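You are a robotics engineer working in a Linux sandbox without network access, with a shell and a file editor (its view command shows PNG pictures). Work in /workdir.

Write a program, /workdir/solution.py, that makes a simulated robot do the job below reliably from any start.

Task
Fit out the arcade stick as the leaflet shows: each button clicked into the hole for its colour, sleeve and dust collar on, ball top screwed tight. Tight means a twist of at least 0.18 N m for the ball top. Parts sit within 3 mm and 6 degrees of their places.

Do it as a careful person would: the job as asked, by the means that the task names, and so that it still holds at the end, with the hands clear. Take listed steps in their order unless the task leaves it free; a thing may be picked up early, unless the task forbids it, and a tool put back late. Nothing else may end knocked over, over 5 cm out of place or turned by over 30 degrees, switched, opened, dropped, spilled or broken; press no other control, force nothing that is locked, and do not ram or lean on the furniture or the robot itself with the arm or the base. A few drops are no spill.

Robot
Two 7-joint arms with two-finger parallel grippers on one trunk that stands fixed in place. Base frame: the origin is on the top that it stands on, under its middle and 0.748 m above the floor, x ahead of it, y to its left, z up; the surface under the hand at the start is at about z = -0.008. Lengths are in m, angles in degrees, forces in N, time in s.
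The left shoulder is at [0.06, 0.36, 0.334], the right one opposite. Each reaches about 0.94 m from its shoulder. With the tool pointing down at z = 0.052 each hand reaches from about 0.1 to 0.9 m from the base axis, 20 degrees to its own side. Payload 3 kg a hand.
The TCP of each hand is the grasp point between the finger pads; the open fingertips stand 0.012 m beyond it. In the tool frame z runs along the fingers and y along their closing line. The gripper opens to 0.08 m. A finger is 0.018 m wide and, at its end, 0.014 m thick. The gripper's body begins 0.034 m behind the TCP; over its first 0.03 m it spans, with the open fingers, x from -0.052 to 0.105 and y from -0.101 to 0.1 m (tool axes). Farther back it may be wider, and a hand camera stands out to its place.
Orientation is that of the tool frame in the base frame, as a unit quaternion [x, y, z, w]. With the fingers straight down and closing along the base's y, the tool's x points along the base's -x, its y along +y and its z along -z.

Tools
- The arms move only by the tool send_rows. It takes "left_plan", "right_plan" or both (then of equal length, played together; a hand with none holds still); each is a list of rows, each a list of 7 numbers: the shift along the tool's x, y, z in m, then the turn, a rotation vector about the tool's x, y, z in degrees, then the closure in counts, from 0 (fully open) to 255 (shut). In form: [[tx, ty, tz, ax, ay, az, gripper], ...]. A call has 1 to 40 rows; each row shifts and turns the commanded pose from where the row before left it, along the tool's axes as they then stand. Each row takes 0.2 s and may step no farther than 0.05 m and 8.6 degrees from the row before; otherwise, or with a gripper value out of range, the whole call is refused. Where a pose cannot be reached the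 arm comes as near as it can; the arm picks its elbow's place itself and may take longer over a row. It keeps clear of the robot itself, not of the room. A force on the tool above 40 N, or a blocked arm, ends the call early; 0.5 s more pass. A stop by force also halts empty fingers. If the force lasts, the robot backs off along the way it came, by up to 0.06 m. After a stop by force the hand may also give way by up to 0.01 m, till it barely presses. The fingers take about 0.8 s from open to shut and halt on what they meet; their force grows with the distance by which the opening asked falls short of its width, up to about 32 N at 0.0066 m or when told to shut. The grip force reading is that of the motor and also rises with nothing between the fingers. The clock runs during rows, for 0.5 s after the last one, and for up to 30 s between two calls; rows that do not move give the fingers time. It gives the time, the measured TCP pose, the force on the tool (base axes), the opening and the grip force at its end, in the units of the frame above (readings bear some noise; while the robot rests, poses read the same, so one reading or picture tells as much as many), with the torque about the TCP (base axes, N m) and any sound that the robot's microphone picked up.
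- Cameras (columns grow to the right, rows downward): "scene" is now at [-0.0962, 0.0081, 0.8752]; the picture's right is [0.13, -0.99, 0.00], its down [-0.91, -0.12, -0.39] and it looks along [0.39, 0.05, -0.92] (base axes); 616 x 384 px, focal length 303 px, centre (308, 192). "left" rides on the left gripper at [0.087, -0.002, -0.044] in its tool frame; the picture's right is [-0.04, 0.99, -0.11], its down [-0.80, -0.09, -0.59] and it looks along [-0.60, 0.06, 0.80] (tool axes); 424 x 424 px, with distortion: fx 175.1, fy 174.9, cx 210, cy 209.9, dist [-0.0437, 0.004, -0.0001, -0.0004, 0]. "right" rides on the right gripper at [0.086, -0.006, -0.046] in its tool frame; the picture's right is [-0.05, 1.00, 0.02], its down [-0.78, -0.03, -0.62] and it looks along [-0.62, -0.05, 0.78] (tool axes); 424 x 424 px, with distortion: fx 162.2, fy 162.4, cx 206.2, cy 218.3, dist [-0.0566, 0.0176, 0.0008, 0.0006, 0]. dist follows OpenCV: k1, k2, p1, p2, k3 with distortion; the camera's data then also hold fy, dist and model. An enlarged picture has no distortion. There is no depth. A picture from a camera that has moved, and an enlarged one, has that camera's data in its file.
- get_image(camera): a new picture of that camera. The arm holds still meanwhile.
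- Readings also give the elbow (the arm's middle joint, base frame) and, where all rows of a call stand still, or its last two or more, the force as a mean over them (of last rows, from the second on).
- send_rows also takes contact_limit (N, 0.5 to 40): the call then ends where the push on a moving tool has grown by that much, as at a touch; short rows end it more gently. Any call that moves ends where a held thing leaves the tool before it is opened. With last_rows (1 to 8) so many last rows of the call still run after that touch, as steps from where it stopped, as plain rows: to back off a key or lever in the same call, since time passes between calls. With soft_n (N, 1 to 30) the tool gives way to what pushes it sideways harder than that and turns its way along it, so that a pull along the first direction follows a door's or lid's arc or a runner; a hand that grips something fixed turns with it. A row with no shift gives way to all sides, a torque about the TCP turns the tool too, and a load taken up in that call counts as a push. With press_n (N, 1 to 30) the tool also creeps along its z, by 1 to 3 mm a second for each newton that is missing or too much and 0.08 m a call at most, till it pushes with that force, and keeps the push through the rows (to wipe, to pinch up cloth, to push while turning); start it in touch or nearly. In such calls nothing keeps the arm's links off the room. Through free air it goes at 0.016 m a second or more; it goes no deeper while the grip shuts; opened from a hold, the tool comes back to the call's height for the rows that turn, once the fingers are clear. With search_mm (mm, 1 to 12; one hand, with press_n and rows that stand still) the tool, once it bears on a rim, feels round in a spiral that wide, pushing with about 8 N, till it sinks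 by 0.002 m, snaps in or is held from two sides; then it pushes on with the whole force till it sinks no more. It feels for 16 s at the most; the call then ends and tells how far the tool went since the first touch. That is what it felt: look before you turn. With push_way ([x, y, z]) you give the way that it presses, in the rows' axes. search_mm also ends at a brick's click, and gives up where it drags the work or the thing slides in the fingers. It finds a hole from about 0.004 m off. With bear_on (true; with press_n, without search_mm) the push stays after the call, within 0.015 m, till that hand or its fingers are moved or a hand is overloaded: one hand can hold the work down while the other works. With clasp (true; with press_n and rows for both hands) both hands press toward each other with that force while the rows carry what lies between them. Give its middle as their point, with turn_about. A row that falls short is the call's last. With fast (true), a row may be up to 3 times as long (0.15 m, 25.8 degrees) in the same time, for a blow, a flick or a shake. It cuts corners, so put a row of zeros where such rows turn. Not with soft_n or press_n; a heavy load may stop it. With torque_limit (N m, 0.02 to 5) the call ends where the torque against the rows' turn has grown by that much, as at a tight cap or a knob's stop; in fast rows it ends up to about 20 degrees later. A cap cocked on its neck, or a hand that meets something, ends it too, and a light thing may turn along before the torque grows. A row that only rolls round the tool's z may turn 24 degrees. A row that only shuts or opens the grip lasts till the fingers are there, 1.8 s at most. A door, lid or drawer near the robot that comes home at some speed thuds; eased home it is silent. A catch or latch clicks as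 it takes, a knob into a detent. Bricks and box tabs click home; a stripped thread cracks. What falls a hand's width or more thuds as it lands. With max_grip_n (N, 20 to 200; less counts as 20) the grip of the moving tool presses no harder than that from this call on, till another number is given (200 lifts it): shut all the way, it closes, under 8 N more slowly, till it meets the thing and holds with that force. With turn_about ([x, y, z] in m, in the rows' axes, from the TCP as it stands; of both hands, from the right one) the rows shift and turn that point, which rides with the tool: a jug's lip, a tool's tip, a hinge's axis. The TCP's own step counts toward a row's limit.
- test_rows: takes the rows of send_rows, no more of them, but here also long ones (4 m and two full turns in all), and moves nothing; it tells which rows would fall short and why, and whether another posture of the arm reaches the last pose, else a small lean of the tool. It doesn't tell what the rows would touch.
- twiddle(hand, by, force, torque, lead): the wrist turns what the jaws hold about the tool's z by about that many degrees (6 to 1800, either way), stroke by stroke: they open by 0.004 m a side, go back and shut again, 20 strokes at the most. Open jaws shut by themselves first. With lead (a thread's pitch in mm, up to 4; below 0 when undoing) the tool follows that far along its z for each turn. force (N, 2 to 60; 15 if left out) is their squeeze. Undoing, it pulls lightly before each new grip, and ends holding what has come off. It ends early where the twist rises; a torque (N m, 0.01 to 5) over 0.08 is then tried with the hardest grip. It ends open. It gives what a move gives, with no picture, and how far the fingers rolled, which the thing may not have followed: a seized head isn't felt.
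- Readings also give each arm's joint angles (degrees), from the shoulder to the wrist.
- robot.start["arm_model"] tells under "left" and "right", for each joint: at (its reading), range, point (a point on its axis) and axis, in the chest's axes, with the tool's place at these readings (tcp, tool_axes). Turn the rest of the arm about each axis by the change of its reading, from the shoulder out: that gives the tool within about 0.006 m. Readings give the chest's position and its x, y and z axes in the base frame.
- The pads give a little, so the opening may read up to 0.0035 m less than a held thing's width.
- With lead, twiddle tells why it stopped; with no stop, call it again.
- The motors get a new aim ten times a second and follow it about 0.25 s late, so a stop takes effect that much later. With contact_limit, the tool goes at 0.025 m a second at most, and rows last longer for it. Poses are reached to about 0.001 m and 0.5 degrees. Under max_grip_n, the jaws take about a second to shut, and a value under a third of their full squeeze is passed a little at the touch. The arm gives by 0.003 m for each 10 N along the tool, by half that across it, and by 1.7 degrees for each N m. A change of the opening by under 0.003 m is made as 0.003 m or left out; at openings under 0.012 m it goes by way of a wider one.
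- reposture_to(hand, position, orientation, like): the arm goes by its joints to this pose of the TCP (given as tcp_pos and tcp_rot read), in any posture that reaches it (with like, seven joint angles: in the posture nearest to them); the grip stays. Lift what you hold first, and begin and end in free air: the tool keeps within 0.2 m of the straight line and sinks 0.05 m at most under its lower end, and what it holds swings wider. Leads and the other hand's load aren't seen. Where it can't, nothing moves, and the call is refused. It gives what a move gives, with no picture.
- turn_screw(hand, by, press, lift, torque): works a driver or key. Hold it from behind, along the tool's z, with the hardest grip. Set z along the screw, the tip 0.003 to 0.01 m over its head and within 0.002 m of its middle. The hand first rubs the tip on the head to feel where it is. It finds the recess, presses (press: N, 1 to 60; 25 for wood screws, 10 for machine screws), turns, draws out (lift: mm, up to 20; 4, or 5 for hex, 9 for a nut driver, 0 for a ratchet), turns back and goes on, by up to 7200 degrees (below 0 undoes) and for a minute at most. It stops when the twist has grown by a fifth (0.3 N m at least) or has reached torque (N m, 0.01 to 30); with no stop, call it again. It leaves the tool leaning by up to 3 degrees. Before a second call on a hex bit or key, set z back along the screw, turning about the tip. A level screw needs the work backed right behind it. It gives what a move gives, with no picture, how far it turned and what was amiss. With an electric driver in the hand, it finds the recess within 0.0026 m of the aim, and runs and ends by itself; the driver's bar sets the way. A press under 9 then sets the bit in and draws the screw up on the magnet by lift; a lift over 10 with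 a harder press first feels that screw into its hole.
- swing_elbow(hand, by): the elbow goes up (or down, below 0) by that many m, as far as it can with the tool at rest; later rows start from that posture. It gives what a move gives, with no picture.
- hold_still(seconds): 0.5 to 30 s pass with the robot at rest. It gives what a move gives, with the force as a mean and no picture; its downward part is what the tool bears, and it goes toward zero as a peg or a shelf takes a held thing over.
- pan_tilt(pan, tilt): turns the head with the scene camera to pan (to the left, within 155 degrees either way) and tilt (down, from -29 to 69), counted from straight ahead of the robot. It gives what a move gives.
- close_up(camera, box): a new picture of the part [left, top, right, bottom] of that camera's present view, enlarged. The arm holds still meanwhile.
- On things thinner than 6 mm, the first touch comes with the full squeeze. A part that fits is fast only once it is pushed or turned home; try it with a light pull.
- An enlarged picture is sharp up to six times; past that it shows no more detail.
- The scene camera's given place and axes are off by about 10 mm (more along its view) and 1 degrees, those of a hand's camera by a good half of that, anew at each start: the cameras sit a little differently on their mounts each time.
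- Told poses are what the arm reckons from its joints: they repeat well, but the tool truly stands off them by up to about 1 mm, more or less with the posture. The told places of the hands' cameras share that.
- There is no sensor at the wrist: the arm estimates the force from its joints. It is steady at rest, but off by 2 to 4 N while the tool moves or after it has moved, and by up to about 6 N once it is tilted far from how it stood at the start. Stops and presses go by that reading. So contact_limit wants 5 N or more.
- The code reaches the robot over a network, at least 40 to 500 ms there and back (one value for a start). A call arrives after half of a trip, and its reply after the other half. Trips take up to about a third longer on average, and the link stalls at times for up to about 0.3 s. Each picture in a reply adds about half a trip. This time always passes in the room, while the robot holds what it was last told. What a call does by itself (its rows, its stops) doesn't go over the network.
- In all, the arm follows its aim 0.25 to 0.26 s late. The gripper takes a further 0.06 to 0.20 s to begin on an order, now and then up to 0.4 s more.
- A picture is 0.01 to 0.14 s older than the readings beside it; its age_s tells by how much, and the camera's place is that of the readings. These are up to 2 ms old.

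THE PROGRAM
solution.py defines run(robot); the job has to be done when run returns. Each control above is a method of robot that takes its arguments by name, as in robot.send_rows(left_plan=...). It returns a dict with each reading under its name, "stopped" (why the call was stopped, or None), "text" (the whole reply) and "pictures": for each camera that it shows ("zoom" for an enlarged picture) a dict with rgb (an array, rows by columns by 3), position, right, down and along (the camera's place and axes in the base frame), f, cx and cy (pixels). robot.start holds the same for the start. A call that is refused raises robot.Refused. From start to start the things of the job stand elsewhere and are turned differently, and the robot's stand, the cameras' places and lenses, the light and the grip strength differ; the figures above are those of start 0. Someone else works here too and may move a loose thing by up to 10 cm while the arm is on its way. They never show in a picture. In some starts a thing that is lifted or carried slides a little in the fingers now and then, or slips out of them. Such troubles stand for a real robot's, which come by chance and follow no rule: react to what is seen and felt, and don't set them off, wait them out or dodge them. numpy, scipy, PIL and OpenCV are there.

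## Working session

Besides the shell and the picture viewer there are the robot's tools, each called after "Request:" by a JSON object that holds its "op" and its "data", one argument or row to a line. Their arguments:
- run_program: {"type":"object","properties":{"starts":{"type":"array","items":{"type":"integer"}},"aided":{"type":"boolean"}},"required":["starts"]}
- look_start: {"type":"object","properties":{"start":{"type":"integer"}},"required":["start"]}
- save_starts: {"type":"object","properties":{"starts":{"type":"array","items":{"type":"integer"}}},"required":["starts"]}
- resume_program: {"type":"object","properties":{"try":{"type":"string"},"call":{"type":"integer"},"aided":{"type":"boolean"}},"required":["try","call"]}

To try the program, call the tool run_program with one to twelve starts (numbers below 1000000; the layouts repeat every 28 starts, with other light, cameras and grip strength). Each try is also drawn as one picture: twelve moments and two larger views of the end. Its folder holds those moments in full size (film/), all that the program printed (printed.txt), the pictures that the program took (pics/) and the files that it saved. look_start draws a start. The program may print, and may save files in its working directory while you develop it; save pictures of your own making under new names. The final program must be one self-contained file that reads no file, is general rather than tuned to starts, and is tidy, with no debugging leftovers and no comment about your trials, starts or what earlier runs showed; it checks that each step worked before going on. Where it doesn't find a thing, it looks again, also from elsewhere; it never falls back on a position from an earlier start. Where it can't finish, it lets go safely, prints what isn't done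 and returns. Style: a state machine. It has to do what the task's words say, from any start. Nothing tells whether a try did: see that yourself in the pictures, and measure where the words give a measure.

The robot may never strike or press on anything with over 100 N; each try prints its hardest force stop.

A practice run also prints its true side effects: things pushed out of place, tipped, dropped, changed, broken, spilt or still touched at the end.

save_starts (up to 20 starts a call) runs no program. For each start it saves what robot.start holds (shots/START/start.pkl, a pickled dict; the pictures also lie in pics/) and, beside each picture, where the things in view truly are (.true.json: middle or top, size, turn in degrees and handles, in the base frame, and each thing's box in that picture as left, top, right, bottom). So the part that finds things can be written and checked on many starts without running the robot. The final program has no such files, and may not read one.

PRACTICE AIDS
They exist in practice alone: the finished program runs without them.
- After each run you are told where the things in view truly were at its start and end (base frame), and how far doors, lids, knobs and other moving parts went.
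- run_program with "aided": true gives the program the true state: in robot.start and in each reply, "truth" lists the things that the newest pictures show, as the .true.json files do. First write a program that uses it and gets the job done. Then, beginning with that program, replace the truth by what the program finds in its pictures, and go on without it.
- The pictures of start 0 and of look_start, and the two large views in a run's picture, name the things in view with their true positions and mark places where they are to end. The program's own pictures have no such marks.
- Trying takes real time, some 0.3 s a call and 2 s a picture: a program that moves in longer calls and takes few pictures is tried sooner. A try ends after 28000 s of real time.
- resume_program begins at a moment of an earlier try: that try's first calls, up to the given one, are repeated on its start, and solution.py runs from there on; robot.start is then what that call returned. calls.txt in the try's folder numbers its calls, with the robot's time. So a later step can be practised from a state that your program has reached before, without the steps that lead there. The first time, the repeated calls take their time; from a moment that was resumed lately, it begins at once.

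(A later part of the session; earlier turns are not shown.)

```bash
cd /workdir/dev; cat src/55_find.py src/58_calibrate.py src/60_room.py
```

```text
# ---------------------------------------------------------------- finding things

WORK_AREA = np.array([(-0.12, -0.48), (0.85, 0.85)])
FARTHEST = 0.71
SURE = 0.7
CASE_SLACK = (0.003, 0.003, 0.0001, 0, 0, 0.5)

CARD_LEAN = 30.0
CARD_HEIGHT = 0.718
CARD_BALL = (0.2941, 0.1537)
CARD_BUTTONS = [(0.3576, 0.1682), (0.3866, 0.1783), (0.4162, 0.1782), (0.4443, 0.17),
                (0.3539, 0.1365), (0.3829, 0.1467), (0.4125, 0.1466), (0.4409, 0.1382)]


def around(point, radius):
    return np.array([point[:2] - radius, point[:2] + radius])


class Map:
    """A view laid onto a level, one millimetre to the pixel."""

    def __init__(self, view, level, area=WORK_AREA):
        self.view, self.level, self.corner = view, level, area[0]
        x, y = np.meshgrid(*[np.arange(low, high, 0.001) for low, high in area.T])
        pixels = view.project(np.stack([x, y, np.full_like(x, level)], -1))
        self.seen = view.holds(pixels)
        self.rgb = sample(view.smooth, pixels)

    def pixels(self, points):
        return (points[..., :2] - self.corner) * 1000

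    def points(self, pixels):
        return np.concatenate([self.corner + pixels / 1000, np.full_like(pixels[..., :1], self.level, float)], -1)

    def blobs(self, look, smallest, largest):
        """Middles of the patches of one look whose area is that of a disc between two diameters (mm)."""
        if look == "dark":
            grey = self.rgb.max(-1) + 4
            around = cv2.morphologyEx(grey, cv2.MORPH_CLOSE, np.ones((largest, largest), np.uint8))
            masks = [grey < share * around for share in (0.3, 0.5, 0.75)]
        else:
            like = likeness(self.rgb, look)
            masks = [like > least for least in (1.5, 2.0, 1.1)]
        middles = []
        for mask in masks:
            mask = cv2.morphologyEx((mask & self.seen).astype(np.uint8), cv2.MORPH_OPEN, np.ones((3, 3), np.uint8))
            _, _, stats, centres = cv2.connectedComponentsWithStats(mask)
            for (_, _, width, height, area), centre in zip(stats[1:], centres[1:]):
                compact = max(width, height) < 3 * np.sqrt(area)
                fresh = all(norm(centre - other) > 5 for other in middles)
                if smallest < np.sqrt(area * 4 / np.pi) < largest and compact and fresh:
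                    middles.append(centre)
        return self.points(np.reshape(middles, (-1, 2)))


def find_case(top, fitted, hiders=()):
    """The case, from the pattern of its holes and of the buttons in them; None if it isn't seen."""
    spots = np.concatenate([top.blobs(look, 22, 42) for look in {"dark", *fitted.values()}]) @ [1, 1j, 0]
    holes, cases = HOLES @ [1, 1j, 0], []
    for (a, b), index in itertools.product(itertools.permutations(spots, 2), range(4)):
        turn = (b - a) / (holes[index + 4] - holes[index])
        if not 0.8 < abs(turn) < 1.25:
            continue
        line = turn, a - turn * holes[index]
        for tolerance in (0.009, 0.006):
            misses = np.abs(np.polyval(line, holes)[:, None] - spots)
            hit = misses.min(1) < tolerance
            if hit.sum() >= 4:
                line = np.polyfit(holes[hit], spots[misses.argmin(1)[hit]], 1)
        case = Case(np.array([line[1].real, line[1].imag, top.level]), spin(UP, np.angle(line[0])), abs(line[0]))
        case.fitted = fitted
        if hit.sum() >= 4 and all(norm(case.position - other.position) > 0.004 for _, other in cases):
            cases.append((hit.sum() - 100 * misses.min(1)[hit].mean(), case))
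    cases = [fit(top.view, case, (0.01, 0.01, 0.01, 1, 1, 3), (0.004, 0.003, 0.002, 0.001), hiders)
             for _, case in sorted(cases, key=lambda pair: -pair[0])[:3]]
    return max((case for case in cases if case.score > 0.4), key=lambda case: case.score, default=None)


def find_leaflet(top):
    """The colours of the holes in the leaflet's view from above, and the card's foot, axes and width."""
    discs = [(middle, colour) for colour in COLOURS for middle in top.blobs(colour, 6, 15)]
    pattern = np.array([CARD_BALL, *CARD_BUTTONS])

    def card(x):
        axes = spin(UP, x[2]) @ spin([0, 1, 0], np.radians(CARD_LEAN))
        return np.array([x[0], x[1], top.level]), axes, x[3]

    def printed(x):
        foot, axes, width = card(x)
        return top.view.on_level(top.view.project(foot + width * pattern @ [-axes[:, 1], axes[:, 2]]), top.level)

    for ball in top.blobs("purple", 6, 15):
        near = [disc for disc in discs if norm(disc[0] - ball - (0, -0.045, 0)) < 0.042]
        if len(near) < 8:
            continue
        middles = np.array([middle for middle, _ in near])
        x = least_squares(lambda x: np.ravel([printed(x)[0] - ball, printed(x)[1:].mean(0) - middles.mean(0)]),
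                          [ball[0] - 0.07, ball[1] + 0.1, 0, 0.4]).x
        match = norm(printed(x)[1:, None] - middles).argmin(1)
        best = least_squares(lambda x: np.ravel(printed(x) - [ball, *middles[match]]), x)
        if len(set(match)) == 8 and np.abs(best.fun).max() < 0.0025:
            return [near[index][1] for index in match], card(best.x)
    return None


def find_wall(top, card):
    """A point and the heading of the top's left edge, the line beyond the leaflet where it turns darker."""
    foot, axes, width = card
    corner = foot + axes[:, 1] * width / 2
    shade = np.log(cv2.blur(top.rgb, (9, 3)) + 4)
    step = shade[:-4] - shade[4:]
    sharp = np.clip(step.mean(-1) - cv2.blur(step.mean(-1), (1, 15)), -0.04, 0.04) * top.seen[4:]
    x, offsets = np.linspace(-0.02, 0.7, 120), np.arange(0.44, 0.84, 0.002)
    lines = []
    for slope in np.arange(-0.2, 0.2, 0.008):
        y = offsets[:, None] + slope * (x - 0.35)
        votes = sample(sharp, top.pixels(np.stack([np.broadcast_to(x, y.shape), y], -1))).mean(1)
        votes[offsets + slope * (corner[0] - 0.35) < corner[1]] = -1
        lines.append((votes.max(), offsets[votes.argmax()], slope))
    _, offset, slope = max(lines)
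    return np.array([0.35, offset, top.level]), np.arctan(slope)


def find_other_mat(top):
    """Outline (points in the base's x, y) of the green mat that another job lies on, or None."""
    rgb = cv2.blur(top.rgb, (5, 5))
    rgb /= np.percentile(rgb[top.seen][::50], 85, axis=0)
    green = (rgb @ (-1.15, 1, 0) > 0) & (rgb @ (-0.2, 1.2, -1) > 0) & top.seen
    green = cv2.morphologyEx(green.astype(np.uint8), cv2.MORPH_OPEN, np.ones((5, 5), np.uint8))
    patches = cv2.findContours(green, cv2.RETR_EXTERNAL, cv2.CHAIN_APPROX_SIMPLE)[0]
    patches = [patch for patch in patches if cv2.contourArea(patch) > 5000]
    return top.points(cv2.convexHull(np.concatenate(patches))[:, 0])[:, :2] if patches else None


def resting(kind, scale, view, pixel, level, tilt=0.0, heading=0.0):
    """A part that rests on a level and shows at a pixel."""
    part = Part(kind, scale, np.zeros(3), spin(UP, np.radians(heading)) @ spin([0, 1, 0], np.radians(tilt)))
    part.position = view.on_level(pixel, level + part.depth())
    return part


def recognise(kind, scale, view, pixel, level, hiders):
    """The way of resting on a level that explains the patch at a pixel best."""
    def attempt(tilt, heading):
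        part = resting(kind, scale, view, pixel, level, tilt, heading)
        part = fit(view, part, (0.01, 0.01, 0.0005, 0, 0, 30), (0.01, 0.003, 0.001), hiders)
        part.score -= 0.1 * (tilt > 0) + 0.5 * (not true_to_colour(view, part))
        return part

    found = [attempt(0, 0)]
    if found[0].score < 0.8:
        found += [attempt(tilt, heading) for tilt in found[0].shape.rests
                  for heading in range(0, 360, 45 if tilt < 180 else 360)]
    return max(found, key=lambda part: part.score)


def true_to_colour(view, part):
    """Whether a dark part's place shows no strong colour."""
    rgb = sample(view.smooth, view.project(part.position + circle(0.7 * part.radius))[None])[0]
    return part.look != "dark" or np.median(np.ptp(rgb, axis=1) / (rgb.max(1) + 20)) < 0.3


def find_parts(view, room, area=WORK_AREA, hiders=(), expected=None):
    """Loose parts on the top and on the case, the surest first."""
    case, plate = room.case, room.case.position[2]
    top, parts = Map(view, room.table + 0.012, area), []
    for kind in [kind for kind, count in room.wanted.items() if count]:
        shape, look = KINDS[kind]
        middles = list(top.blobs(look, int(1100 * shape.radius), int(2400 * shape.radius) + 22))
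        for middle in middles + ([expected.position] if expected and expected.kind == kind else []):
            pixel = view.project(middle)
            on_plate = view.on_level(pixel, plate + (0.004 if shape is BUTTON else 0))
            gaps = norm(case.place([*HOLES, SHAFT]) - on_plate)
            ways = []
            if not case.covers(on_plate, -0.012) and room.in_sight(view.origin, middle + 0.01 * UP):
                ways.append((room.table, [*hiders, case.rim()]))
            if case.covers(view.on_level(pixel, plate + shape.height / 2)) and gaps.min() > 0.008:
                ways.append((plate, hiders))
            if shape is BUTTON and gaps[:-1].min() < 0.015 and gaps.argmin() not in case.fitted:
                ways.append((plate - case.scale * BUTTON_BODY + UNCLICKED, [*hiders]))
            parts += [recognise(kind, case.scale, view, pixel, *way) for way in ways]
    for part in parts:
        part.score -= 0.3 * room.foreign(part.position)
    return surest([part for part in parts if part.score > 0.58], room.wanted)


def surest(parts, wanted, trust=lambda part: part.score):
    """The best of the parts that don't overlap, no more of each kind than there are."""
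    kept = []
    for part in sorted(parts, key=trust, reverse=True):
        apart = all(norm((part.position - other.position)[:2]) > 0.85 * (part.radius + other.radius) for other in kept)
        if apart and sum(other.kind == part.kind for other in kept) < wanted[part.kind]:
            kept.append(part)
    return kept
def adjust(sightings, case):
    """Fixes for the cameras' mounts and the true case, from the case as it was fitted in several views.

    sightings are (camera's name, view, case in that view).
    """
    cameras = sorted({name for name, _, _ in sightings})
    marks = np.array([*HOLES, SHAFT])
    pixels = [view.project(seen.place(marks)) for _, view, seen in sightings]

    def unpack(x):
        found = Case(x[:3], spin(UP, x[3]), x[4])
        found.fitted = case.fitted
        return dict(zip(cameras, x[5:].reshape(-1, 6))), found

    def misses(x):
        fixes, found = unpack(x)
        terms = [fix / np.repeat([0.008, 0.015], 3) for fix in fixes.values()]
        for (name, view, _), seen in zip(sightings, pixels):
            view, points = View(view.picture, fixes[name]), found.place(marks)
            terms.append(((view.project(points) - seen) * view.pixel_size(points)[:, None] / 0.0005)[view.holds(seen)])
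        return np.concatenate([np.ravel(term) for term in terms])

    guess = [*case.position, np.arctan2(case.axes[1, 0], case.axes[0, 0]), case.scale, *np.zeros(6 * len(cameras))]
    best = least_squares(misses, least_squares(misses, guess).x, loss="soft_l1")
    return *unpack(best.x), 0.0005 * np.sqrt(np.mean(best.fun ** 2))
# ---------------------------------------------------------------- the room


def box(low, high, origin=np.zeros(3), axes=np.eye(3), corner=0.0, pad=0.0):
    """A solid between two corners in a frame, its upright edges rounded and its faces padded."""
    low, high = np.array(low, float), np.array(high, float)
    return np.concatenate([origin + axes @ (low + high) / 2, axes.ravel(), (high - low) / 2, [corner, pad]])


def post(foot, radius, height, axes=np.eye(3), pad=0.0):
    return box((-radius, -radius, 0), (radius, radius, height), foot, axes, radius, pad)


def distances(points, solids):
    """Signed distances (..., solids) from points to solids."""
    solids = np.array(solids, np.float32)
    axes, half, corner = solids[:, 3:12].reshape(-1, 3, 3), solids[:, 12:15], solids[:, 15]
    flat = np.reshape(points, (-1, 3)).astype(np.float32)
    x, y, z = (np.abs(flat @ axes[..., i].T - dot(solids[:, :3], axes[..., i])) - half[:, i] for i in range(3))

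    def beyond(a, b):
        return np.sqrt(np.maximum(a, 0) ** 2 + np.maximum(b, 0) ** 2) + np.minimum(np.maximum(a, b), 0)

    gaps = beyond(beyond(x + corner, y + corner) - corner, z) - solids[:, 16]
    return gaps.reshape(*np.shape(points)[:-1], len(solids))


def trunk(shoulders):
    """The robot's mast and the pedestals of its arms."""
    solids = [post(-0.02 * UP, 0.055, 0.07), box((-0.03, -0.03, 0.05), (0.075, 0.03, 0.12)),
              post(0.1 * UP, 0.022, 0.9, spin([0, 1, 0], -0.22))]
    for shoulder in shoulders:
        foot = shoulder * (1, 1, 0)
        solids += [box((-0.155, -0.092, -0.02), (0.075, 0.092, 0.025), foot, corner=0.05),
                   box((-0.14, -0.072, 0), (0.07, 0.072, 0.11), foot, corner=0.065), post(foot, 0.058, 0.22)]
    return solids


class Room:
    """What is known of the things round the robot; doubt is how far their places may be off."""

    def __init__(self, shoulders):
        self.trunk = trunk(shoulders)
        self.case = self.card = self.wall = self.other_mat = None
        self.parts = []
        self.on_shaft = []
        self.wanted = {kind: 2 if shape is BUTTON else 1 for kind, (shape, _) in KINDS.items()}
        self.doubt = 0.03

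    @property
    def table(self):
        return self.case.position[2] - self.case.scale * CASE_HEIGHT

    def support(self, point):
        return self.case.position[2] if self.case.covers(point) else self.table

    def foreign(self, point):
        """Whether a point lies well within the other job's mat."""
        if self.other_mat is None:
            return False
        return cv2.pointPolygonTest(self.other_mat.astype(np.float32), point[:2].tolist(), True) > 0.015

    def seat(self, kind, hole=None):
        """A part as it is to end."""
        if hole is None:
            foot = SHAFT + UP * (SHAFT_SHOULDER if KINDS[kind][0] is BALL else 0)
        else:
            foot = HOLES[hole] - BUTTON_BODY * UP
        return Part(kind, self.case.scale, self.case.place(foot + UP * KINDS[kind][0].height / 2))

    def furniture(self):
        """The trunk, the walls, the leaflet and the other job, which gets the more room the farther in."""
        (foot, axes, width), (edge, heading) = self.card, self.wall
        square = spin(UP, heading)
        solids = [box((-1, 0, -1), (1, 1, 2), edge, square, pad=0.012 + self.doubt),
                  box((FARTHEST, -2, -1), (2, 2, 2)),
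                  box((0, -width / 2, -0.02), (0.12, width / 2, CARD_HEIGHT * width), foot, axes, pad=0.006 + self.doubt)]
        if self.other_mat is not None:
            corner = square @ [*(self.other_mat @ square[:2, :2]).max(0), self.table]
            solids += [box((-0.3, -1, -0.1), (0, -inset, height), corner, square)
                       for inset, height in ((0.025, 0.005), (0.09, 0.025), (0.16, 0.1))]
            solids.append(box((-0.04, -1, -0.1), (0.3, -0.14, 0.3), corner, square, pad=self.doubt))
        return self.trunk + solids

    def work(self, without=None):
        """The top, the case with what is on it, and the loose parts."""
        case, k, pad = self.case, self.case.scale, self.doubt
        half = k * CASE_HALF
        solids = [box((-2, -2, -1), (2, 2, self.table), pad=pad),
                  box((*-half, -0.1), (*half, 0), case.position, case.axes, k * CASE_CORNER, pad),
                  post(case.place(SHAFT), k * SHAFT_RADIUS, k * SHAFT_HEIGHT, pad=pad)]
        for hole in case.fitted:
            solids += [post(case.place(HOLES[hole]), k * radius, k * (height - BUTTON_BODY))
                       for radius, height in BUTTON.rings[[4, 7]]]
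        for part in self.parts + [self.seat(kind) for kind in self.on_shaft]:
            if part is not without:
                solids.append(post(part.foot, part.radius, part.height, part.axes, 0.002 + pad))
        return solids

    def in_sight(self, eye, points, more=()):
        """Whether neither the furniture nor more solids stand between an eye and the points."""
        shares = np.linspace(0, 1, 48)[:-1] ** 2 * 0.85
        along = points[..., None, :] + (eye - points)[..., None, :] * shares[:, None]
        return distances(along, [*self.furniture(), *more]).min((-1, -2)) > 0
```

```bash
cd /workdir/dev; cat src/65_arm.py src/70_plan.py src/75_grips.py; cat debug.py
```

```text
# ---------------------------------------------------------------- the robot

FULL_OPENING = 0.08
FINGERTIP = 0.012
FINGER_HALF_WIDTH = 0.009


class Setback(Exception):
    """A step didn't go as planned."""


def fill(low, high, radius):
    """Spheres (x, y, z, radius) that fill a box."""
    lines = [np.linspace(a + radius, b - radius, 1 + int(np.ceil((b - a - 2 * radius) / (1.6 * radius))))
             for a, b in zip(low, high)]
    return np.array([(*centre, radius) for centre in itertools.product(*lines)])


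PALM = np.concatenate([fill((-0.032, -0.104, -0.062), (0.032, 0.104, -0.031), 0.0155),
                       fill((-0.032, -0.104, -0.105), (0.032, 0.104, -0.041), 0.032),
                       fill((-0.054, -0.022, -0.1), (-0.01, 0.022, -0.034), 0.022),
                       fill((0.025, -0.026, -0.085), (0.11, 0.026, -0.027), 0.016)])
FINGER = np.concatenate([fill((-0.009, 0, -0.008), (0.009, 0.014, FINGERTIP), 0.004),
                         fill((-0.011, 0.003, -0.04), (0.011, 0.028, -0.008), 0.011)])


def hand_spheres(opening):
    """Spheres that cover the gripper and its camera, in the tool frame."""
    finger = FINGER + (0, opening / 2, 0, 0)
    return np.concatenate([PALM, finger, finger * (1, -1, 1, 1)])


class Rig:
    """The robot with its latest readings and its scene camera."""

    def __init__(self, robot):
        self.robot, self.readings = robot, robot.start
        self.arms = [Arm(self, "left"), Arm(self, "right")]
        self.scene_fix = np.zeros(6)

    def act(self, tool, **arguments):
        try:
            self.readings = getattr(self.robot, tool)(**arguments)
        except self.robot.Refused as refusal:
            raise Setback(f"{tool} was refused: {refusal}") from None
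        return self.readings

    def close_up(self, camera, low, high):
        return self.robot.close_up(camera=camera, box=[float(v) for v in (*low, *high)])["pictures"]["zoom"]

    def overview(self, tiles=3):
        """A sharp view of the work area from the scene camera."""
        whole = View(self.robot.get_image(camera="scene")["pictures"]["scene"])
        (near, right), (far, left) = WORK_AREA
        corners = whole.project(np.array([(near, 0, 0), (0.1, left, 0), (0.1, right, 0), (far + 0.1, 0, 0)]))
        low, high = np.maximum(corners.min(0), 1), np.minimum(corners.max(0), whole.size - 1)
        size = whole.size * min(0.98, np.max((high - low) / whole.size))
        low = np.clip((low + high - size) / 2, 2, whole.size - size - 2)
        cells = [low + size * cell / tiles for cell in itertools.product(range(tiles), repeat=2)]
        return View(stitch([self.close_up("scene", cell - 1, cell + size / tiles + 1) for cell in cells]), self.scene_fix)


class Arm:
    """One arm with its gripper and camera; held is the part in its fingers, in the tool frame."""

    def __init__(self, rig, name):
        self.rig, self.name = rig, name
        self.chain = Chain(rig.readings, name)
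        self.lens = rig.readings["pictures"][name]
        self.mount = {key: self.lens[key] @ self.rotation for key in ("right", "down", "along")}
        self.eye = (self.lens["position"] - self.position) @ self.rotation
        self.fix = np.zeros(6)
        self.asked_opening = FULL_OPENING
        self.held = None

    def reading(self, what):
        return np.array(self.rig.readings[f"{self.name}_{what}"])

    @property
    def position(self):
        return self.reading("tcp_pos")

    @property
    def rotation(self):
        return Rotation.from_quat(self.reading("tcp_rot")).as_matrix()

    @property
    def joints(self):
        return self.reading("joint angles")

    @property
    def opening(self):
        return float(self.reading("opening"))

    def carried(self):
        return self.held.moved(self.position, self.rotation)

    def hold(self, part):
        self.held = part.moved(-self.position @ self.rotation, self.rotation.T)

    def camera_at(self, position, rotation):
        told = {key: rotation @ axis for key, axis in self.mount.items()}
        return View(dict(self.lens, position=position + rotation @ self.eye, **told), self.fix)

    def look(self, point, radius):
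        """A close-up from the hand camera of what lies within a radius of a point."""
        whole = self.camera_at(self.position, self.rotation)
        pixels = whole.project(point + radius * np.concatenate([circle(1), [UP / 2, -UP / 2]]))
        low, high = np.clip([pixels.min(0), pixels.max(0)], 0, whole.size)
        size = whole.size * np.clip(np.max((high - low) / whole.size), 1 / 6, 0.95)
        low = np.clip((low + high - size) / 2, 1, whole.size - size - 1)
        return View(self.rig.close_up(self.name, low, low + size), self.fix)

    def fingers(self):
        """Corners of the blocks of the gripper that the hand camera can't see through."""
        gap, blocks = self.opening / 2, [((-0.03, 0.03), (-0.102, 0.102), (-0.04, -0.034))]
        for side in (-1, 1):
            blocks += [((-0.009, 0.009), (side * gap, side * (gap + 0.014)), (-0.007, FINGERTIP)),
                       ((-0.01, 0.01), (side * (gap + 0.009), side * (gap + 0.026)), (-0.034, -0.007))]
        return [self.position + np.array(list(itertools.product(*block))) @ self.rotation.T for block in blocks]

    def solids(self, joints):
        """The arm in a posture, as an obstacle."""
        position, rotation, centres = self.chain.forward(joints)
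        links = [post(centre, 0, 0, pad=radius) for centre, radius in zip(centres, self.chain.ball_radius)]
        return links + [box((-0.055, -0.105, -0.1), (0.11, 0.105, 0.015), position, rotation)]

    def row(self, shift=(0, 0, 0), turn=(0, 0, 0)):
        return [*map(float, shift), *map(float, turn), float(255 * (1 - self.asked_opening / FULL_OPENING))]

    def rows(self, position, rotation, step):
        """Rows for a straight move from where the tool is."""
        shift = (position - self.position) @ self.rotation
        turn = Rotation.from_matrix(self.rotation.T @ rotation).as_rotvec(degrees=True)
        count = int(np.clip(np.ceil(max(norm(shift) / step, norm(turn) / 6)), 1, 40))
        return [self.row(Rotation.from_rotvec(-turn * i / count, degrees=True).apply(shift / count), turn / count)
                for i in range(count)]

    def send(self, rows, **options):
        """Plays rows; returns why they were stopped, if they were."""
        return self.rig.act("send_rows", **{f"{self.name}_plan": rows}, **options)["stopped"]

    def can_reach(self, position, rotation):
        reply = self.rig.robot.test_rows(**{f"{self.name}_plan": self.rows(position, rotation, 0.02)})
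        return "fall short" not in reply["text"]

    def move(self, position, rotation=None, step=0.02, within=0.003, **options):
        """Goes straight to a pose."""
        rotation = self.rotation if rotation is None else rotation
        for _ in range(3):
            stopped = self.send(self.rows(position, rotation, step), **options)
            if stopped:
                raise Setback(stopped)
            if norm(position - self.position) < within:
                return
        if norm(position - self.position) > 0.003:
            raise Setback("the arm fell short of its aim")

    def feel(self, position, rotation=None, step=0.0012):
        """Creeps towards a pose; returns whether a touch stopped it."""
        stopped = self.send(self.rows(position, self.rotation if rotation is None else rotation, step), contact_limit=6)
        if stopped and "as was asked" not in stopped:
            raise Setback(stopped)
        return bool(stopped)

    def set_opening(self, opening):
        self.asked_opening = min(opening, FULL_OPENING)
        self.send([self.row()])

    def reposture(self, joints):
        position, rotation, _ = self.chain.forward(joints)
        reply = self.rig.act("reposture_to", hand=self.name, position=position.tolist(),
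                             orientation=Rotation.from_matrix(rotation).as_quat().tolist(), like=joints.tolist())
        if reply["stopped"]:
            raise Setback(reply["stopped"])

    def parking(self):
        """The posture in which the arm is high up and out of the scene camera's way."""
        postures = self.chain.postures(np.array([0.45, 0.28 * self.chain.side, 0.55]), FINGERS_DOWN, 1.0)
        return postures[np.abs(postures[:, [2, 4]]).sum(1).argmin()]
# ---------------------------------------------------------------- planning

Stance = namedtuple("Stance", "cost arm pitch rotation low high joints")
LEVERS = np.array([0.7, 0.7, 0.5, 0.5, 0.25, 0.25, 0.12])


def stance_cost(stance):
    return stance.cost


class Planner:
    """Clear poses and ways for one arm among the solids of the room, as they stand now."""

    def __init__(self, arm, room, opening, without=None):
        self.arm, self.chain, self.room = arm, arm.chain, room
        other = next(other for other in arm.rig.arms if other is not arm)
        self.solids = room.furniture() + room.work(without) + other.solids(other.parking())
        self.hand = hand_spheres(opening)
        self.loaded = self.hand
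        if arm.held:
            self.loaded = np.vstack([self.hand, [*arm.held.position, np.hypot(arm.held.radius, arm.held.height / 2)]])

    def hand_gaps(self, spheres, position, rotation):
        """Gaps (..., solids) between the hand and each solid."""
        centres = position[..., None, :] + spheres[:, :3] @ rotation.swapaxes(-1, -2)
        return (distances(centres, self.solids) - spheres[:, 3:]).min(-2)

    def arm_gap(self, joints):
        """Least gap of the links to the solids, and of wrist and hand to the own upper arm."""
        position, rotation, centres = self.chain.forward(joints)
        link, radius = self.chain.ball_link, self.chain.ball_radius
        to_room = (distances(centres[:, link > 1], self.solids) - radius[link > 1, None]).min((1, 2))
        palm = position[:, None] + np.array([(0, -0.07, -0.065), (0, 0.07, -0.065), (0.075, 0, -0.055)]) @ rotation.swapaxes(1, 2)
        outer, reach = np.hstack([centres[:, link > 3], palm]), np.r_[radius[link > 3], [0.04] * 3]
        to_self = norm(outer[:, :, None] - centres[:, None, link < 3]) - reach[:, None] - radius[link < 3]
        return np.minimum(to_room, to_self.min((1, 2)))

    def strain(self, joints):
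        """Cost of postures for nearness to joint ends and solids; infinite where too near."""
        margin, gap = self.chain.margin(joints), self.arm_gap(joints)
        cost = 2 * np.exp(-margin / 12).sum(1) + 4 * np.exp(-gap / 0.02) + np.maximum(joints[:, 3] - 155, 0) / 5
        cost += 0.4 * norm(joints[:, [2, 4]] / 90) ** 2
        return np.where((margin.min(1) > 3) & (gap > 0.008), cost, np.inf)

    def stance(self, pitch, rotation, low, high, cost=0.0):
        """The best posture for going straight down from high to low and back, or None."""
        gaps = self.hand_gaps(self.hand, np.linspace(low, high, 6), rotation).min(0)
        if gaps.min() < 0.0015:
            return None
        lower = self.chain.postures(low, rotation, 6.0)
        strain = self.strain(lower) if len(lower) else np.empty(0)
        best = [index for index in np.argsort(strain)[:8] if np.isfinite(strain[index])]
        if not best:
            return None
        upper, miss = self.chain.follow(lower[best], high, rotation, 3)
        total = (strain[best] + self.strain(upper)) / 2 + (np.abs(upper - lower[best]).max(1) / 30) ** 4
        total += np.abs(upper - self.arm.joints) @ LEVERS / 300 + np.where(miss < 0.001, 0, np.inf)
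        if not np.isfinite(total.min()):
            return None
        cost += total.min() + 3 * np.exp(-gaps / 0.006).sum()
        return Stance(cost, self.arm, pitch, rotation, low, high, upper[total.argmin()])

    def gap(self, joints):
        """Least gap (postures,) of the whole arm and of what it holds."""
        position, rotation, _ = self.chain.forward(joints)
        return np.minimum(self.arm_gap(joints), self.hand_gaps(self.loaded, position, rotation).min(-1))

    def is_clear(self, joints):
        """Whether a run of postures keeps its distance, or at least what its ends have."""
        gap = self.gap(joints)
        from_start = np.linspace(0, 0.002 * len(gap), len(gap))
        return np.all(gap > np.minimum(0.012, np.minimum(gap[0] + from_start, gap[-1] + from_start[::-1]) - 0.004))

    def slide(self, joints, poses):
        """The postures along straight moves through poses, or None if the way isn't clear."""
        run = [joints]
        for position, rotation in poses:
            start, axes, _ = self.chain.forward(run[-1])
            turn = Rotation.from_matrix(axes.T @ rotation).as_rotvec()
            for share in np.linspace(0, 1, 2 + int(max(norm(position - start) / 0.012, norm(turn) / 0.1)))[1:]:
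                joints, miss = self.chain.follow(run[-1], start + share * (position - start),
                                                 axes @ Rotation.from_rotvec(share * turn).as_matrix(), 1)
                if miss > 0.001 or self.chain.margin(joints).min() < 3 or np.abs(joints - run[-1]).max() > 10:
                    return None
                run.append(joints)
        return np.array(run) if self.is_clear(np.array(run)) else None

    def route(self, start, goal):
        """Postures that lead clear from start to goal, each a short way from the one before."""
        def between(a, b, step):
            return np.linspace(a, b, 2 + int(np.radians(np.abs(b - a)) @ LEVERS / step))

        nodes = [start, goal, self.arm.parking()]
        for joints, rise in itertools.product((start, goal), (0.04, 0.12, 0.22)):
            position, rotation, _ = self.chain.forward(joints)
            nodes.append(self.chain.follow(joints, position + rise * UP, rotation)[0])
        dice = np.random.default_rng(0)
        mixes = dice.dirichlet(np.full(len(nodes), 0.25), 300) @ nodes
        extra = np.concatenate([nodes[2:], mixes + dice.normal(size=mixes.shape) * dice.uniform(0, 30, (300, 1))])
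        extra = extra[self.chain.margin(extra).min(1) > 5]
        nodes = np.concatenate([nodes[:2], extra[self.gap(extra) > 0.025]])
        lengths = norm((nodes[:, None] - nodes) * LEVERS) + 10
        checked = set()
        for _ in range(300):
            _, previous = dijkstra(lengths, indices=1, return_predecessors=True)
            way = [0]
            while way[-1] > 1 or way[-1] == 0:
                way.append(previous[way[-1]])
            if way[-1] != 1:
                break
            for a, b in zip(way, way[1:]):
                if (a, b) not in checked and not self.is_clear(between(nodes[a], nodes[b], 0.02)):
                    lengths[a, b] = lengths[b, a] = np.inf
                    lengths[max(a, b)] *= 1.1 if max(a, b) > 1 else 1
                    break
                checked.add((a, b))
            else:
                return [joints for a, b in zip(way, way[1:]) for joints in between(nodes[a], nodes[b], 1.0)[1:]]
        raise Setback("no clear way was found for the arm")

    def viewpoint(self, point, yaw, pitch, distance, slant):
        """A posture, as near as can be to the one asked, from which the hand camera sees a point.

        slant is the angle between the fingers and the line of sight.
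        """
        changes = itertools.product(range(-150, 181, 30), (0, -15, 15, -30, -45), (0, 0.06, 0.14, 0.26, 0.4))
        for turn, lean, back in sorted(changes, key=lambda c: abs(c[0]) / 60 + abs(c[1]) / 10 + c[2] / 0.05):
            rotation = tool_down(yaw + turn, pitch + lean)
            eye = point - rotation @ spin([0, 1, 0], -np.radians(slant)) @ UP * (distance + back)
            position = eye - rotation @ self.arm.eye
            if self.hand_gaps(self.hand, position, rotation).min() > 0.015 and self.room.in_sight(eye, point, self.room.work()[1:2]):
                stance = self.stance(0, rotation, position, position)
                if stance and stance.cost < 5:
                    return stance.joints
        return None
# ---------------------------------------------------------------- ways to take and to place

CARRY_HEIGHT = 0.055
PITCH_TIERS = [(0,), (-10, 10), (-20, 20), (-15, 15, -25, 30), (40, -30)]
RIGHTING_PITCHES = (55, 50, 45, 35, -25, -20, -10)


def lowest_tip(rotation):
    """The lowest edge of the fingertips, from the TCP."""
    lean = rotation[2, 0]
    return rotation @ (-np.sign(lean) * FINGER_HALF_WIDTH * (abs(lean) > 0.05), 0, FINGERTIP)


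def upright_pitch(held):
    """The pitch of the hand at which a held part stands upright."""
    return np.degrees(np.arctan2(held.axis[0], -held.axis[2]))


def grip_point(part, rotation, room):
    """Where the TCP goes to take a part."""
    rise = part.scale * part.shape.grip_height - part.height / 2
    if part.tilt > 30:
        rise = min(rise, 0.0065) if part.tilt < 135 else -0.003
    point = part.position + part.axis * rise
    floor = room.support(part.position) + (0.0045 if part.shape is COLLAR else 0.0025)
    return np.array([*point[:2], max(point[2], floor - lowest_tip(rotation)[2])])


def release_point(held, seat, rotation, room):
    """Where the TCP is when a held part is as far into its seat as the fingers can take it."""
    point = seat.position - rotation @ held.position
    if held.shape is BALL:
        return point + UP * held.scale * (SHAFT_HEIGHT - SHAFT_SHOULDER)
    floor = room.case.position[2] + (0.0058 if held.shape is BUTTON else 0.003)
    return np.array([*point[:2], max(point[2] + 0.001, floor - lowest_tip(rotation)[2])])


def entry_height(seat, room):
    """The height at which a part's foot first meets its seat."""
    return room.case.position[2] + (0 if seat.shape is BUTTON else seat.scale * SHAFT_HEIGHT)


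def approach_opening(part):
    width = part.scale * part.shape.width if part.tilt < 135 else 2 * part.radius
    return width + 0.014


def release_opening(part):
    return part.scale * part.shape.width + 0.007


def stances(planner, pitches, aim, hover, yaws=range(0, 360, 15), watched=None):
    """Stances at aim(rotation), the best first; the camera should see the watched point from above them."""
    found, room = [], planner.room
    for pitch, yaw in itertools.product(pitches, yaws):
        rotation = tool_down(yaw, pitch)
        low = aim(rotation)
        high = np.array([*low[:2], max(hover, low[2] + 0.025)])
        stance = planner.stance(pitch, rotation, low, high, (pitch / 20) ** 2)
        if stance and watched is not None:
            seen = room.in_sight(high + rotation @ planner.arm.eye, watched + circle(0.012, 6), room.work()[1:2])
            stance = stance._replace(cost=stance.cost + 6 * (1 - seen.mean()))
        found += [stance] if stance else []
    return sorted(found, key=stance_cost)


def taking_stances(arm, room, part, pitches):
    planner = Planner(arm, room, approach_opening(part), without=part)
    heading = np.degrees(np.arctan2(part.axis[1], part.axis[0]))
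    yaws = (heading, heading + 180) if 10 < part.tilt < 170 else range(0, 360, 15)
    watched = np.array([*part.position[:2], room.support(part.position) + 0.007])
    return stances(planner, pitches, lambda rotation: grip_point(part, rotation, room),
                   room.case.position[2] + CARRY_HEIGHT, yaws, watched)


def seating_stances(arm, room, held, seat):
    planner = Planner(arm, room, release_opening(held))
    pitch = upright_pitch(held)
    hover = entry_height(seat, room) + 0.028 - (tool_down(0, pitch) @ held.foot)[2]
    return stances(planner, [pitch], lambda rotation: release_point(held, seat, rotation, room), hover, range(0, 360, 10))


def as_held(part, stance):
    return part.moved(-stance.low @ stance.rotation, stance.rotation.T)


def plan_fetch(arms, room, part, seat):
    """Stances to take a part from, the best first, and whether it can go from them straight to its seat."""
    direct, indirect = [], []
    for pitches in PITCH_TIERS if part.tilt < 30 else [RIGHTING_PITCHES]:
        for arm, pitch in itertools.product(arms, pitches):
            takes = taking_stances(arm, room, part, [pitch])
            if part.tilt > 10:
                indirect += [take._replace(cost=0.1 * take.cost + righting_left(as_held(part, take))) for take in takes]
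            elif takes:
                seats = seating_stances(arm, room, as_held(part, takes[0]), seat)
                direct += [take._replace(cost=take.cost + seats[0].cost) for take in takes if seats]
                indirect += takes
        if any(stance.cost < 8 for stance in direct):
            break
    return sorted(direct or indirect, key=stance_cost), bool(direct)


def righting_left(held):
    """By how many degrees the hand's easy pitches fall short of standing a held part up."""
    return max(0.0, abs(wrap(upright_pitch(held) - 12)) - 25)


def free_spots(room, near):
    """Places on the top with room all round them, the nearest first."""
    x, y = np.meshgrid(np.arange(0.1, 0.6, 0.04), np.arange(-0.3, 0.6, 0.04))
    spots = np.stack([x.ravel(), y.ravel(), np.full(x.size, room.table)], 1)
    gaps = distances(spots, room.furniture() + room.work()[1:]).min(1)
    order = np.argsort(norm(spots - near) - 3 * np.minimum(gaps, 0.09))
    return spots[order][gaps[order] > 0.045]


# ======== DEV ONLY
import pickle, time, sys, os
np.set_printoptions(precision=1, suppress=True, linewidth=200)
LOG = open('log.txt', 'w'); REC = []; TRUTH = []; NCALL = [0]; T0 = time.time()
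def log(*a): print(f'[{NCALL[0]}]', *a, file=LOG, flush=True)
_print = print
def print(*a, **k):
    if 'file' in k: return _print(*a, **k)
    log('PRINT', *a)
    if not str(a[0]).startswith('fitted'): _print(f'[{NCALL[0]}]', *[str(x)[:150] for x in a])
NAMES = {'sleeve': 'shaft sleeve', 'collar': 'dust collar', 'ball top': 'ball top', **{c + ' button': c + ' arcade button' for c in COLOURS}}
def err(p):
    T = [t for t in TRUTH if t['name'] == NAMES[p.kind]]
    if not T: return ''
    t = min(T, key=lambda t: norm(p.position - t['centre']))
    return f"err {(p.position - t['centre']) * 1e3} truetilt {t['tilt']}"
def desc(p): return f'{p.kind} {p.position * 1e3} tilt {p.tilt:.1f} s {p.score:.2f} {err(p)}'
class Proxy:
    def __init__(s, r): s.r = r; s.start = r.start; s.Refused = r.Refused
    def __getattr__(s, n):
        def f(**k):
            NCALL[0] += 1
            r = getattr(s.r, n)(**k)
            if r.get('pictures') and 'truth' in r: TRUTH[:] = r['truth']
            ex = [l[:200] for l in r['text'].split('\n') if l and not l.startswith(('t:', 'left_', 'right_', 'chest', 'head', 'every row'))]
            if n in ('send_rows', 'reposture_to', 'twiddle'):
                h = k.get('hand') or ('left' if 'left_plan' in k else 'right')
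                o = {a: b for a, b in k.items() if a in ('contact_limit', 'press_n', 'torque_limit', 'search_mm', 'soft_n')}
                log('   .', n[:4], h[0], len(k.get(h + '_plan', [])), o or '', 't', r['t'], np.array(r[h + '_tcp_pos']) * 1e3, 'F', np.array(r[h + '_contact_force']), 'Mz', r[h + '_moment'][2], 'op', r[h + '_opening'], np.round(r[h + '_joint angles']).astype(int) if n != 'send_rows' else '', r['stopped'] or '', ex or '')
            elif n == 'test_rows' and ex: log('   . test', ex)
            return r
        return f
def wrapf(owner, name, after):
    g = owner[name] if isinstance(owner, dict) else getattr(owner, name)
    @functools.wraps(g)
    def f(*a, **k):
        t = time.process_time(); r = g(*a, **k); after(r, time.process_time() - t, *a, **k); return r
    owner.__setitem__(name, f) if isinstance(owner, dict) else setattr(owner, name, f)
def st(r, dt, j):
    log('STATE ->', r and r.__name__, f'cpu {dt:.1f}')
    if r and r.__name__ in ('approach', 'insert'):
        s = j.stance; log('  stance', j.steps[0], s.arm.name, f'cost {s.cost:.1f} pitch {s.pitch:.0f} yaw {np.degrees(np.arctan2(-s.rotation[0, 1], s.rotation[1, 1])):.0f}', s.low * 1e3)
for n in 'make_way survey calibrate choose approach grasp search carry insert check_seat press screw tick_off set_down recover inspect'.split():
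    if hasattr(Job, n): wrapf(Job, n, st)
def ff(r, dt, view, body, slack, reaches, hiders=(), frame=None):
    who = sys._getframe(2).f_code.co_name
    if who in ('attempt', '<listcomp>', 'find_case'): return
    if isinstance(r, Part): log('  fit', who, desc(r), 'moved', (r.position - body.position) @ (np.eye(3) if frame is None else frame) * 1e3)
    else: log('  fit', who, f'case s {r.score:.2f} moved', (r.position - body.position) * 1e3, f'{angle_between(r.axes, body.axes):.2f}')
    REC.append((NCALL[0], who, {k: v for k, v in view.picture.items() if k != 'rgb'}, view.origin, view.axes, {k: copy.copy(v) for k, v in vars(body).items() if k != 'shape'}, r.position, r.axes, hiders, frame, list(TRUTH)))
wrapf(globals(), 'fit', ff)
def fp(r, dt, view, room, area=None, hiders=(), expected=None):
    for p in r:
        log('  found', desc(p))
        if expected and p.kind == expected.kind: REC.append((NCALL[0], 'hover', {k: v for k, v in view.picture.items() if k != 'rgb'}, view.origin, view.axes, {k: v for k, v in vars(p).items() if k != 'shape'}, p.position, p.axes, [*hiders, room.case.rim()], None, list(TRUTH)))
wrapf(globals(), 'find_parts', fp)
def ad(r, dt, S, c):
    T = [t for t in TRUTH if 'case' in t['name']]
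    log('ADJUST', [(n[0], round(float(c.score), 2)) for n, v, c in S], f'rms {r[2] * 1e3:.2f} k {r[1].scale:.4f}', r[1].position * 1e3, T and (T[0]['centre'], T[0]['size'], T[0]['foot_top_z']), 'table %.1f' % (r[1].position[2] * 1e3 - 50 * r[1].scale), {n: (f[:3] * 1e3, np.degrees(f[3:])) for n, f in r[0].items()})
wrapf(globals(), 'adjust', ad)
def run(robot):
    j = Job(Proxy(robot))
    try: j.run()
    finally:
        pickle.dump(REC, open('rec.pkl', 'wb')); _print('left', j.steps and len(j.steps), 'real %.0f s cpu %.0f' % (time.time() - T0, time.process_time()))
```

```bash
cd /workdir/runs/014_start3; ls; wc log.txt; grep -n "ADJUST" log.txt | cut -c1-900; grep -n "passed its limit\|PRINT" log.txt | cut -c1-220
```

```text
calls.txt
film
film.png
log.txt
pics
printed.txt
rec.pkl
solution.py
  607 17250 86560 log.txt
53:[64] ADJUST [('s', 1.0), ('l', 1.0), ('l', 0.99), ('l', 0.94), ('l', 0.99), ('l', 1.0), ('l', 1.0), ('l', 0.94), ('r', 1.0), ('r', 1.0), ('r', 0.96), ('r', 0.97), ('r', 0.95), ('r', 1.0), ('r', 0.91)] rms 0.15 k 1.0565 [311.4  56.6  46.4] ([0.311, 0.057, 0.038], [0.306, 0.185, 0.089], [-0.006, 0.082]) table -6.4 {'left': (array([-1.7,  4.5, -1.9]), array([ 0.1,  0. , -0.1])), 'right': (array([-0.4,  0.3, -9.6]), array([0.5, 0.2, 0.2])), 'scene': (array([-0.8,  0.8, 11.6]), array([ 0.,  0., -1.]))}
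107:[98]    . send r 10 {'press_n': 28} t 130.5 [310.5 -67.6  67.7] F [ 0.5 -1.2  0.5] Mz 0.2 op 0.0  stopped in row 3 (right hand): the force on the tool passed its limit at 44 N (the readings are from after the stop); 
110:[99] PRINT fitted: yellow button
158:[136] PRINT fitted: green button
172:[146] PRINT grasp: the fingers didn't get the blue button
237:[200] PRINT fitted: blue button
288:[240] PRINT fitted: red button
336:[276] PRINT fitted: blue button
385:[314] PRINT fitted: red button
424:[345]    . send l 3 {'press_n': 8, 'search_mm': 3} t 431.3 [294.2  26.2  60.9] F [ 1.6 -1.3  0. ] Mz -0.23 op 0.0338  stopped in row 3 (left hand): the force on the tool passed its limit at 40 N (the readings are fro
436:[356]    . send l 10 {'press_n': 28} t 445.1 [294.5  25.2  67.9] F [1.4 0.7 0.1] Mz -0.17 op 0.0  stopped in row 3 (left hand): the force on the tool passed its limit at 80 N (the readings are from after the stop); t
437:[357]    . send l 4  t 445.8 [294.3  25.2  67.4] F [1.5 0.6 1.1] Mz -0.1 op 0.0  stopped in row 1 (left hand): the force on the tool passed its limit at 48 N (the readings are from after the stop); the commanded pose
438:[357] PRINT press: stopped in row 1 (left hand): the force on the tool passed its limit at 48 N (the readings are from after the stop); the commanded pose is now the measured one
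463:[382] PRINT grasp: the fingers didn't get the yellow button
488:[407] PRINT grasp: the fingers didn't get the yellow button
514:[433] PRINT grasp: stopped in row 3 (left hand): the held thing left the tool; the commanded pose is now the measured one
538:[457] PRINT grasp: the fingers didn't get the yellow button
563:[482] PRINT grasp: the fingers didn't get the yellow button
589:[508] PRINT grasp: the fingers didn't get the yellow button
603:[523] PRINT not done: yellow button in hole 6
604:[523] PRINT not done: green button in hole 5
605:[523] PRINT not done: sleeve
606:[523] PRINT not done: collar
607:[523] PRINT not done: ball top
```

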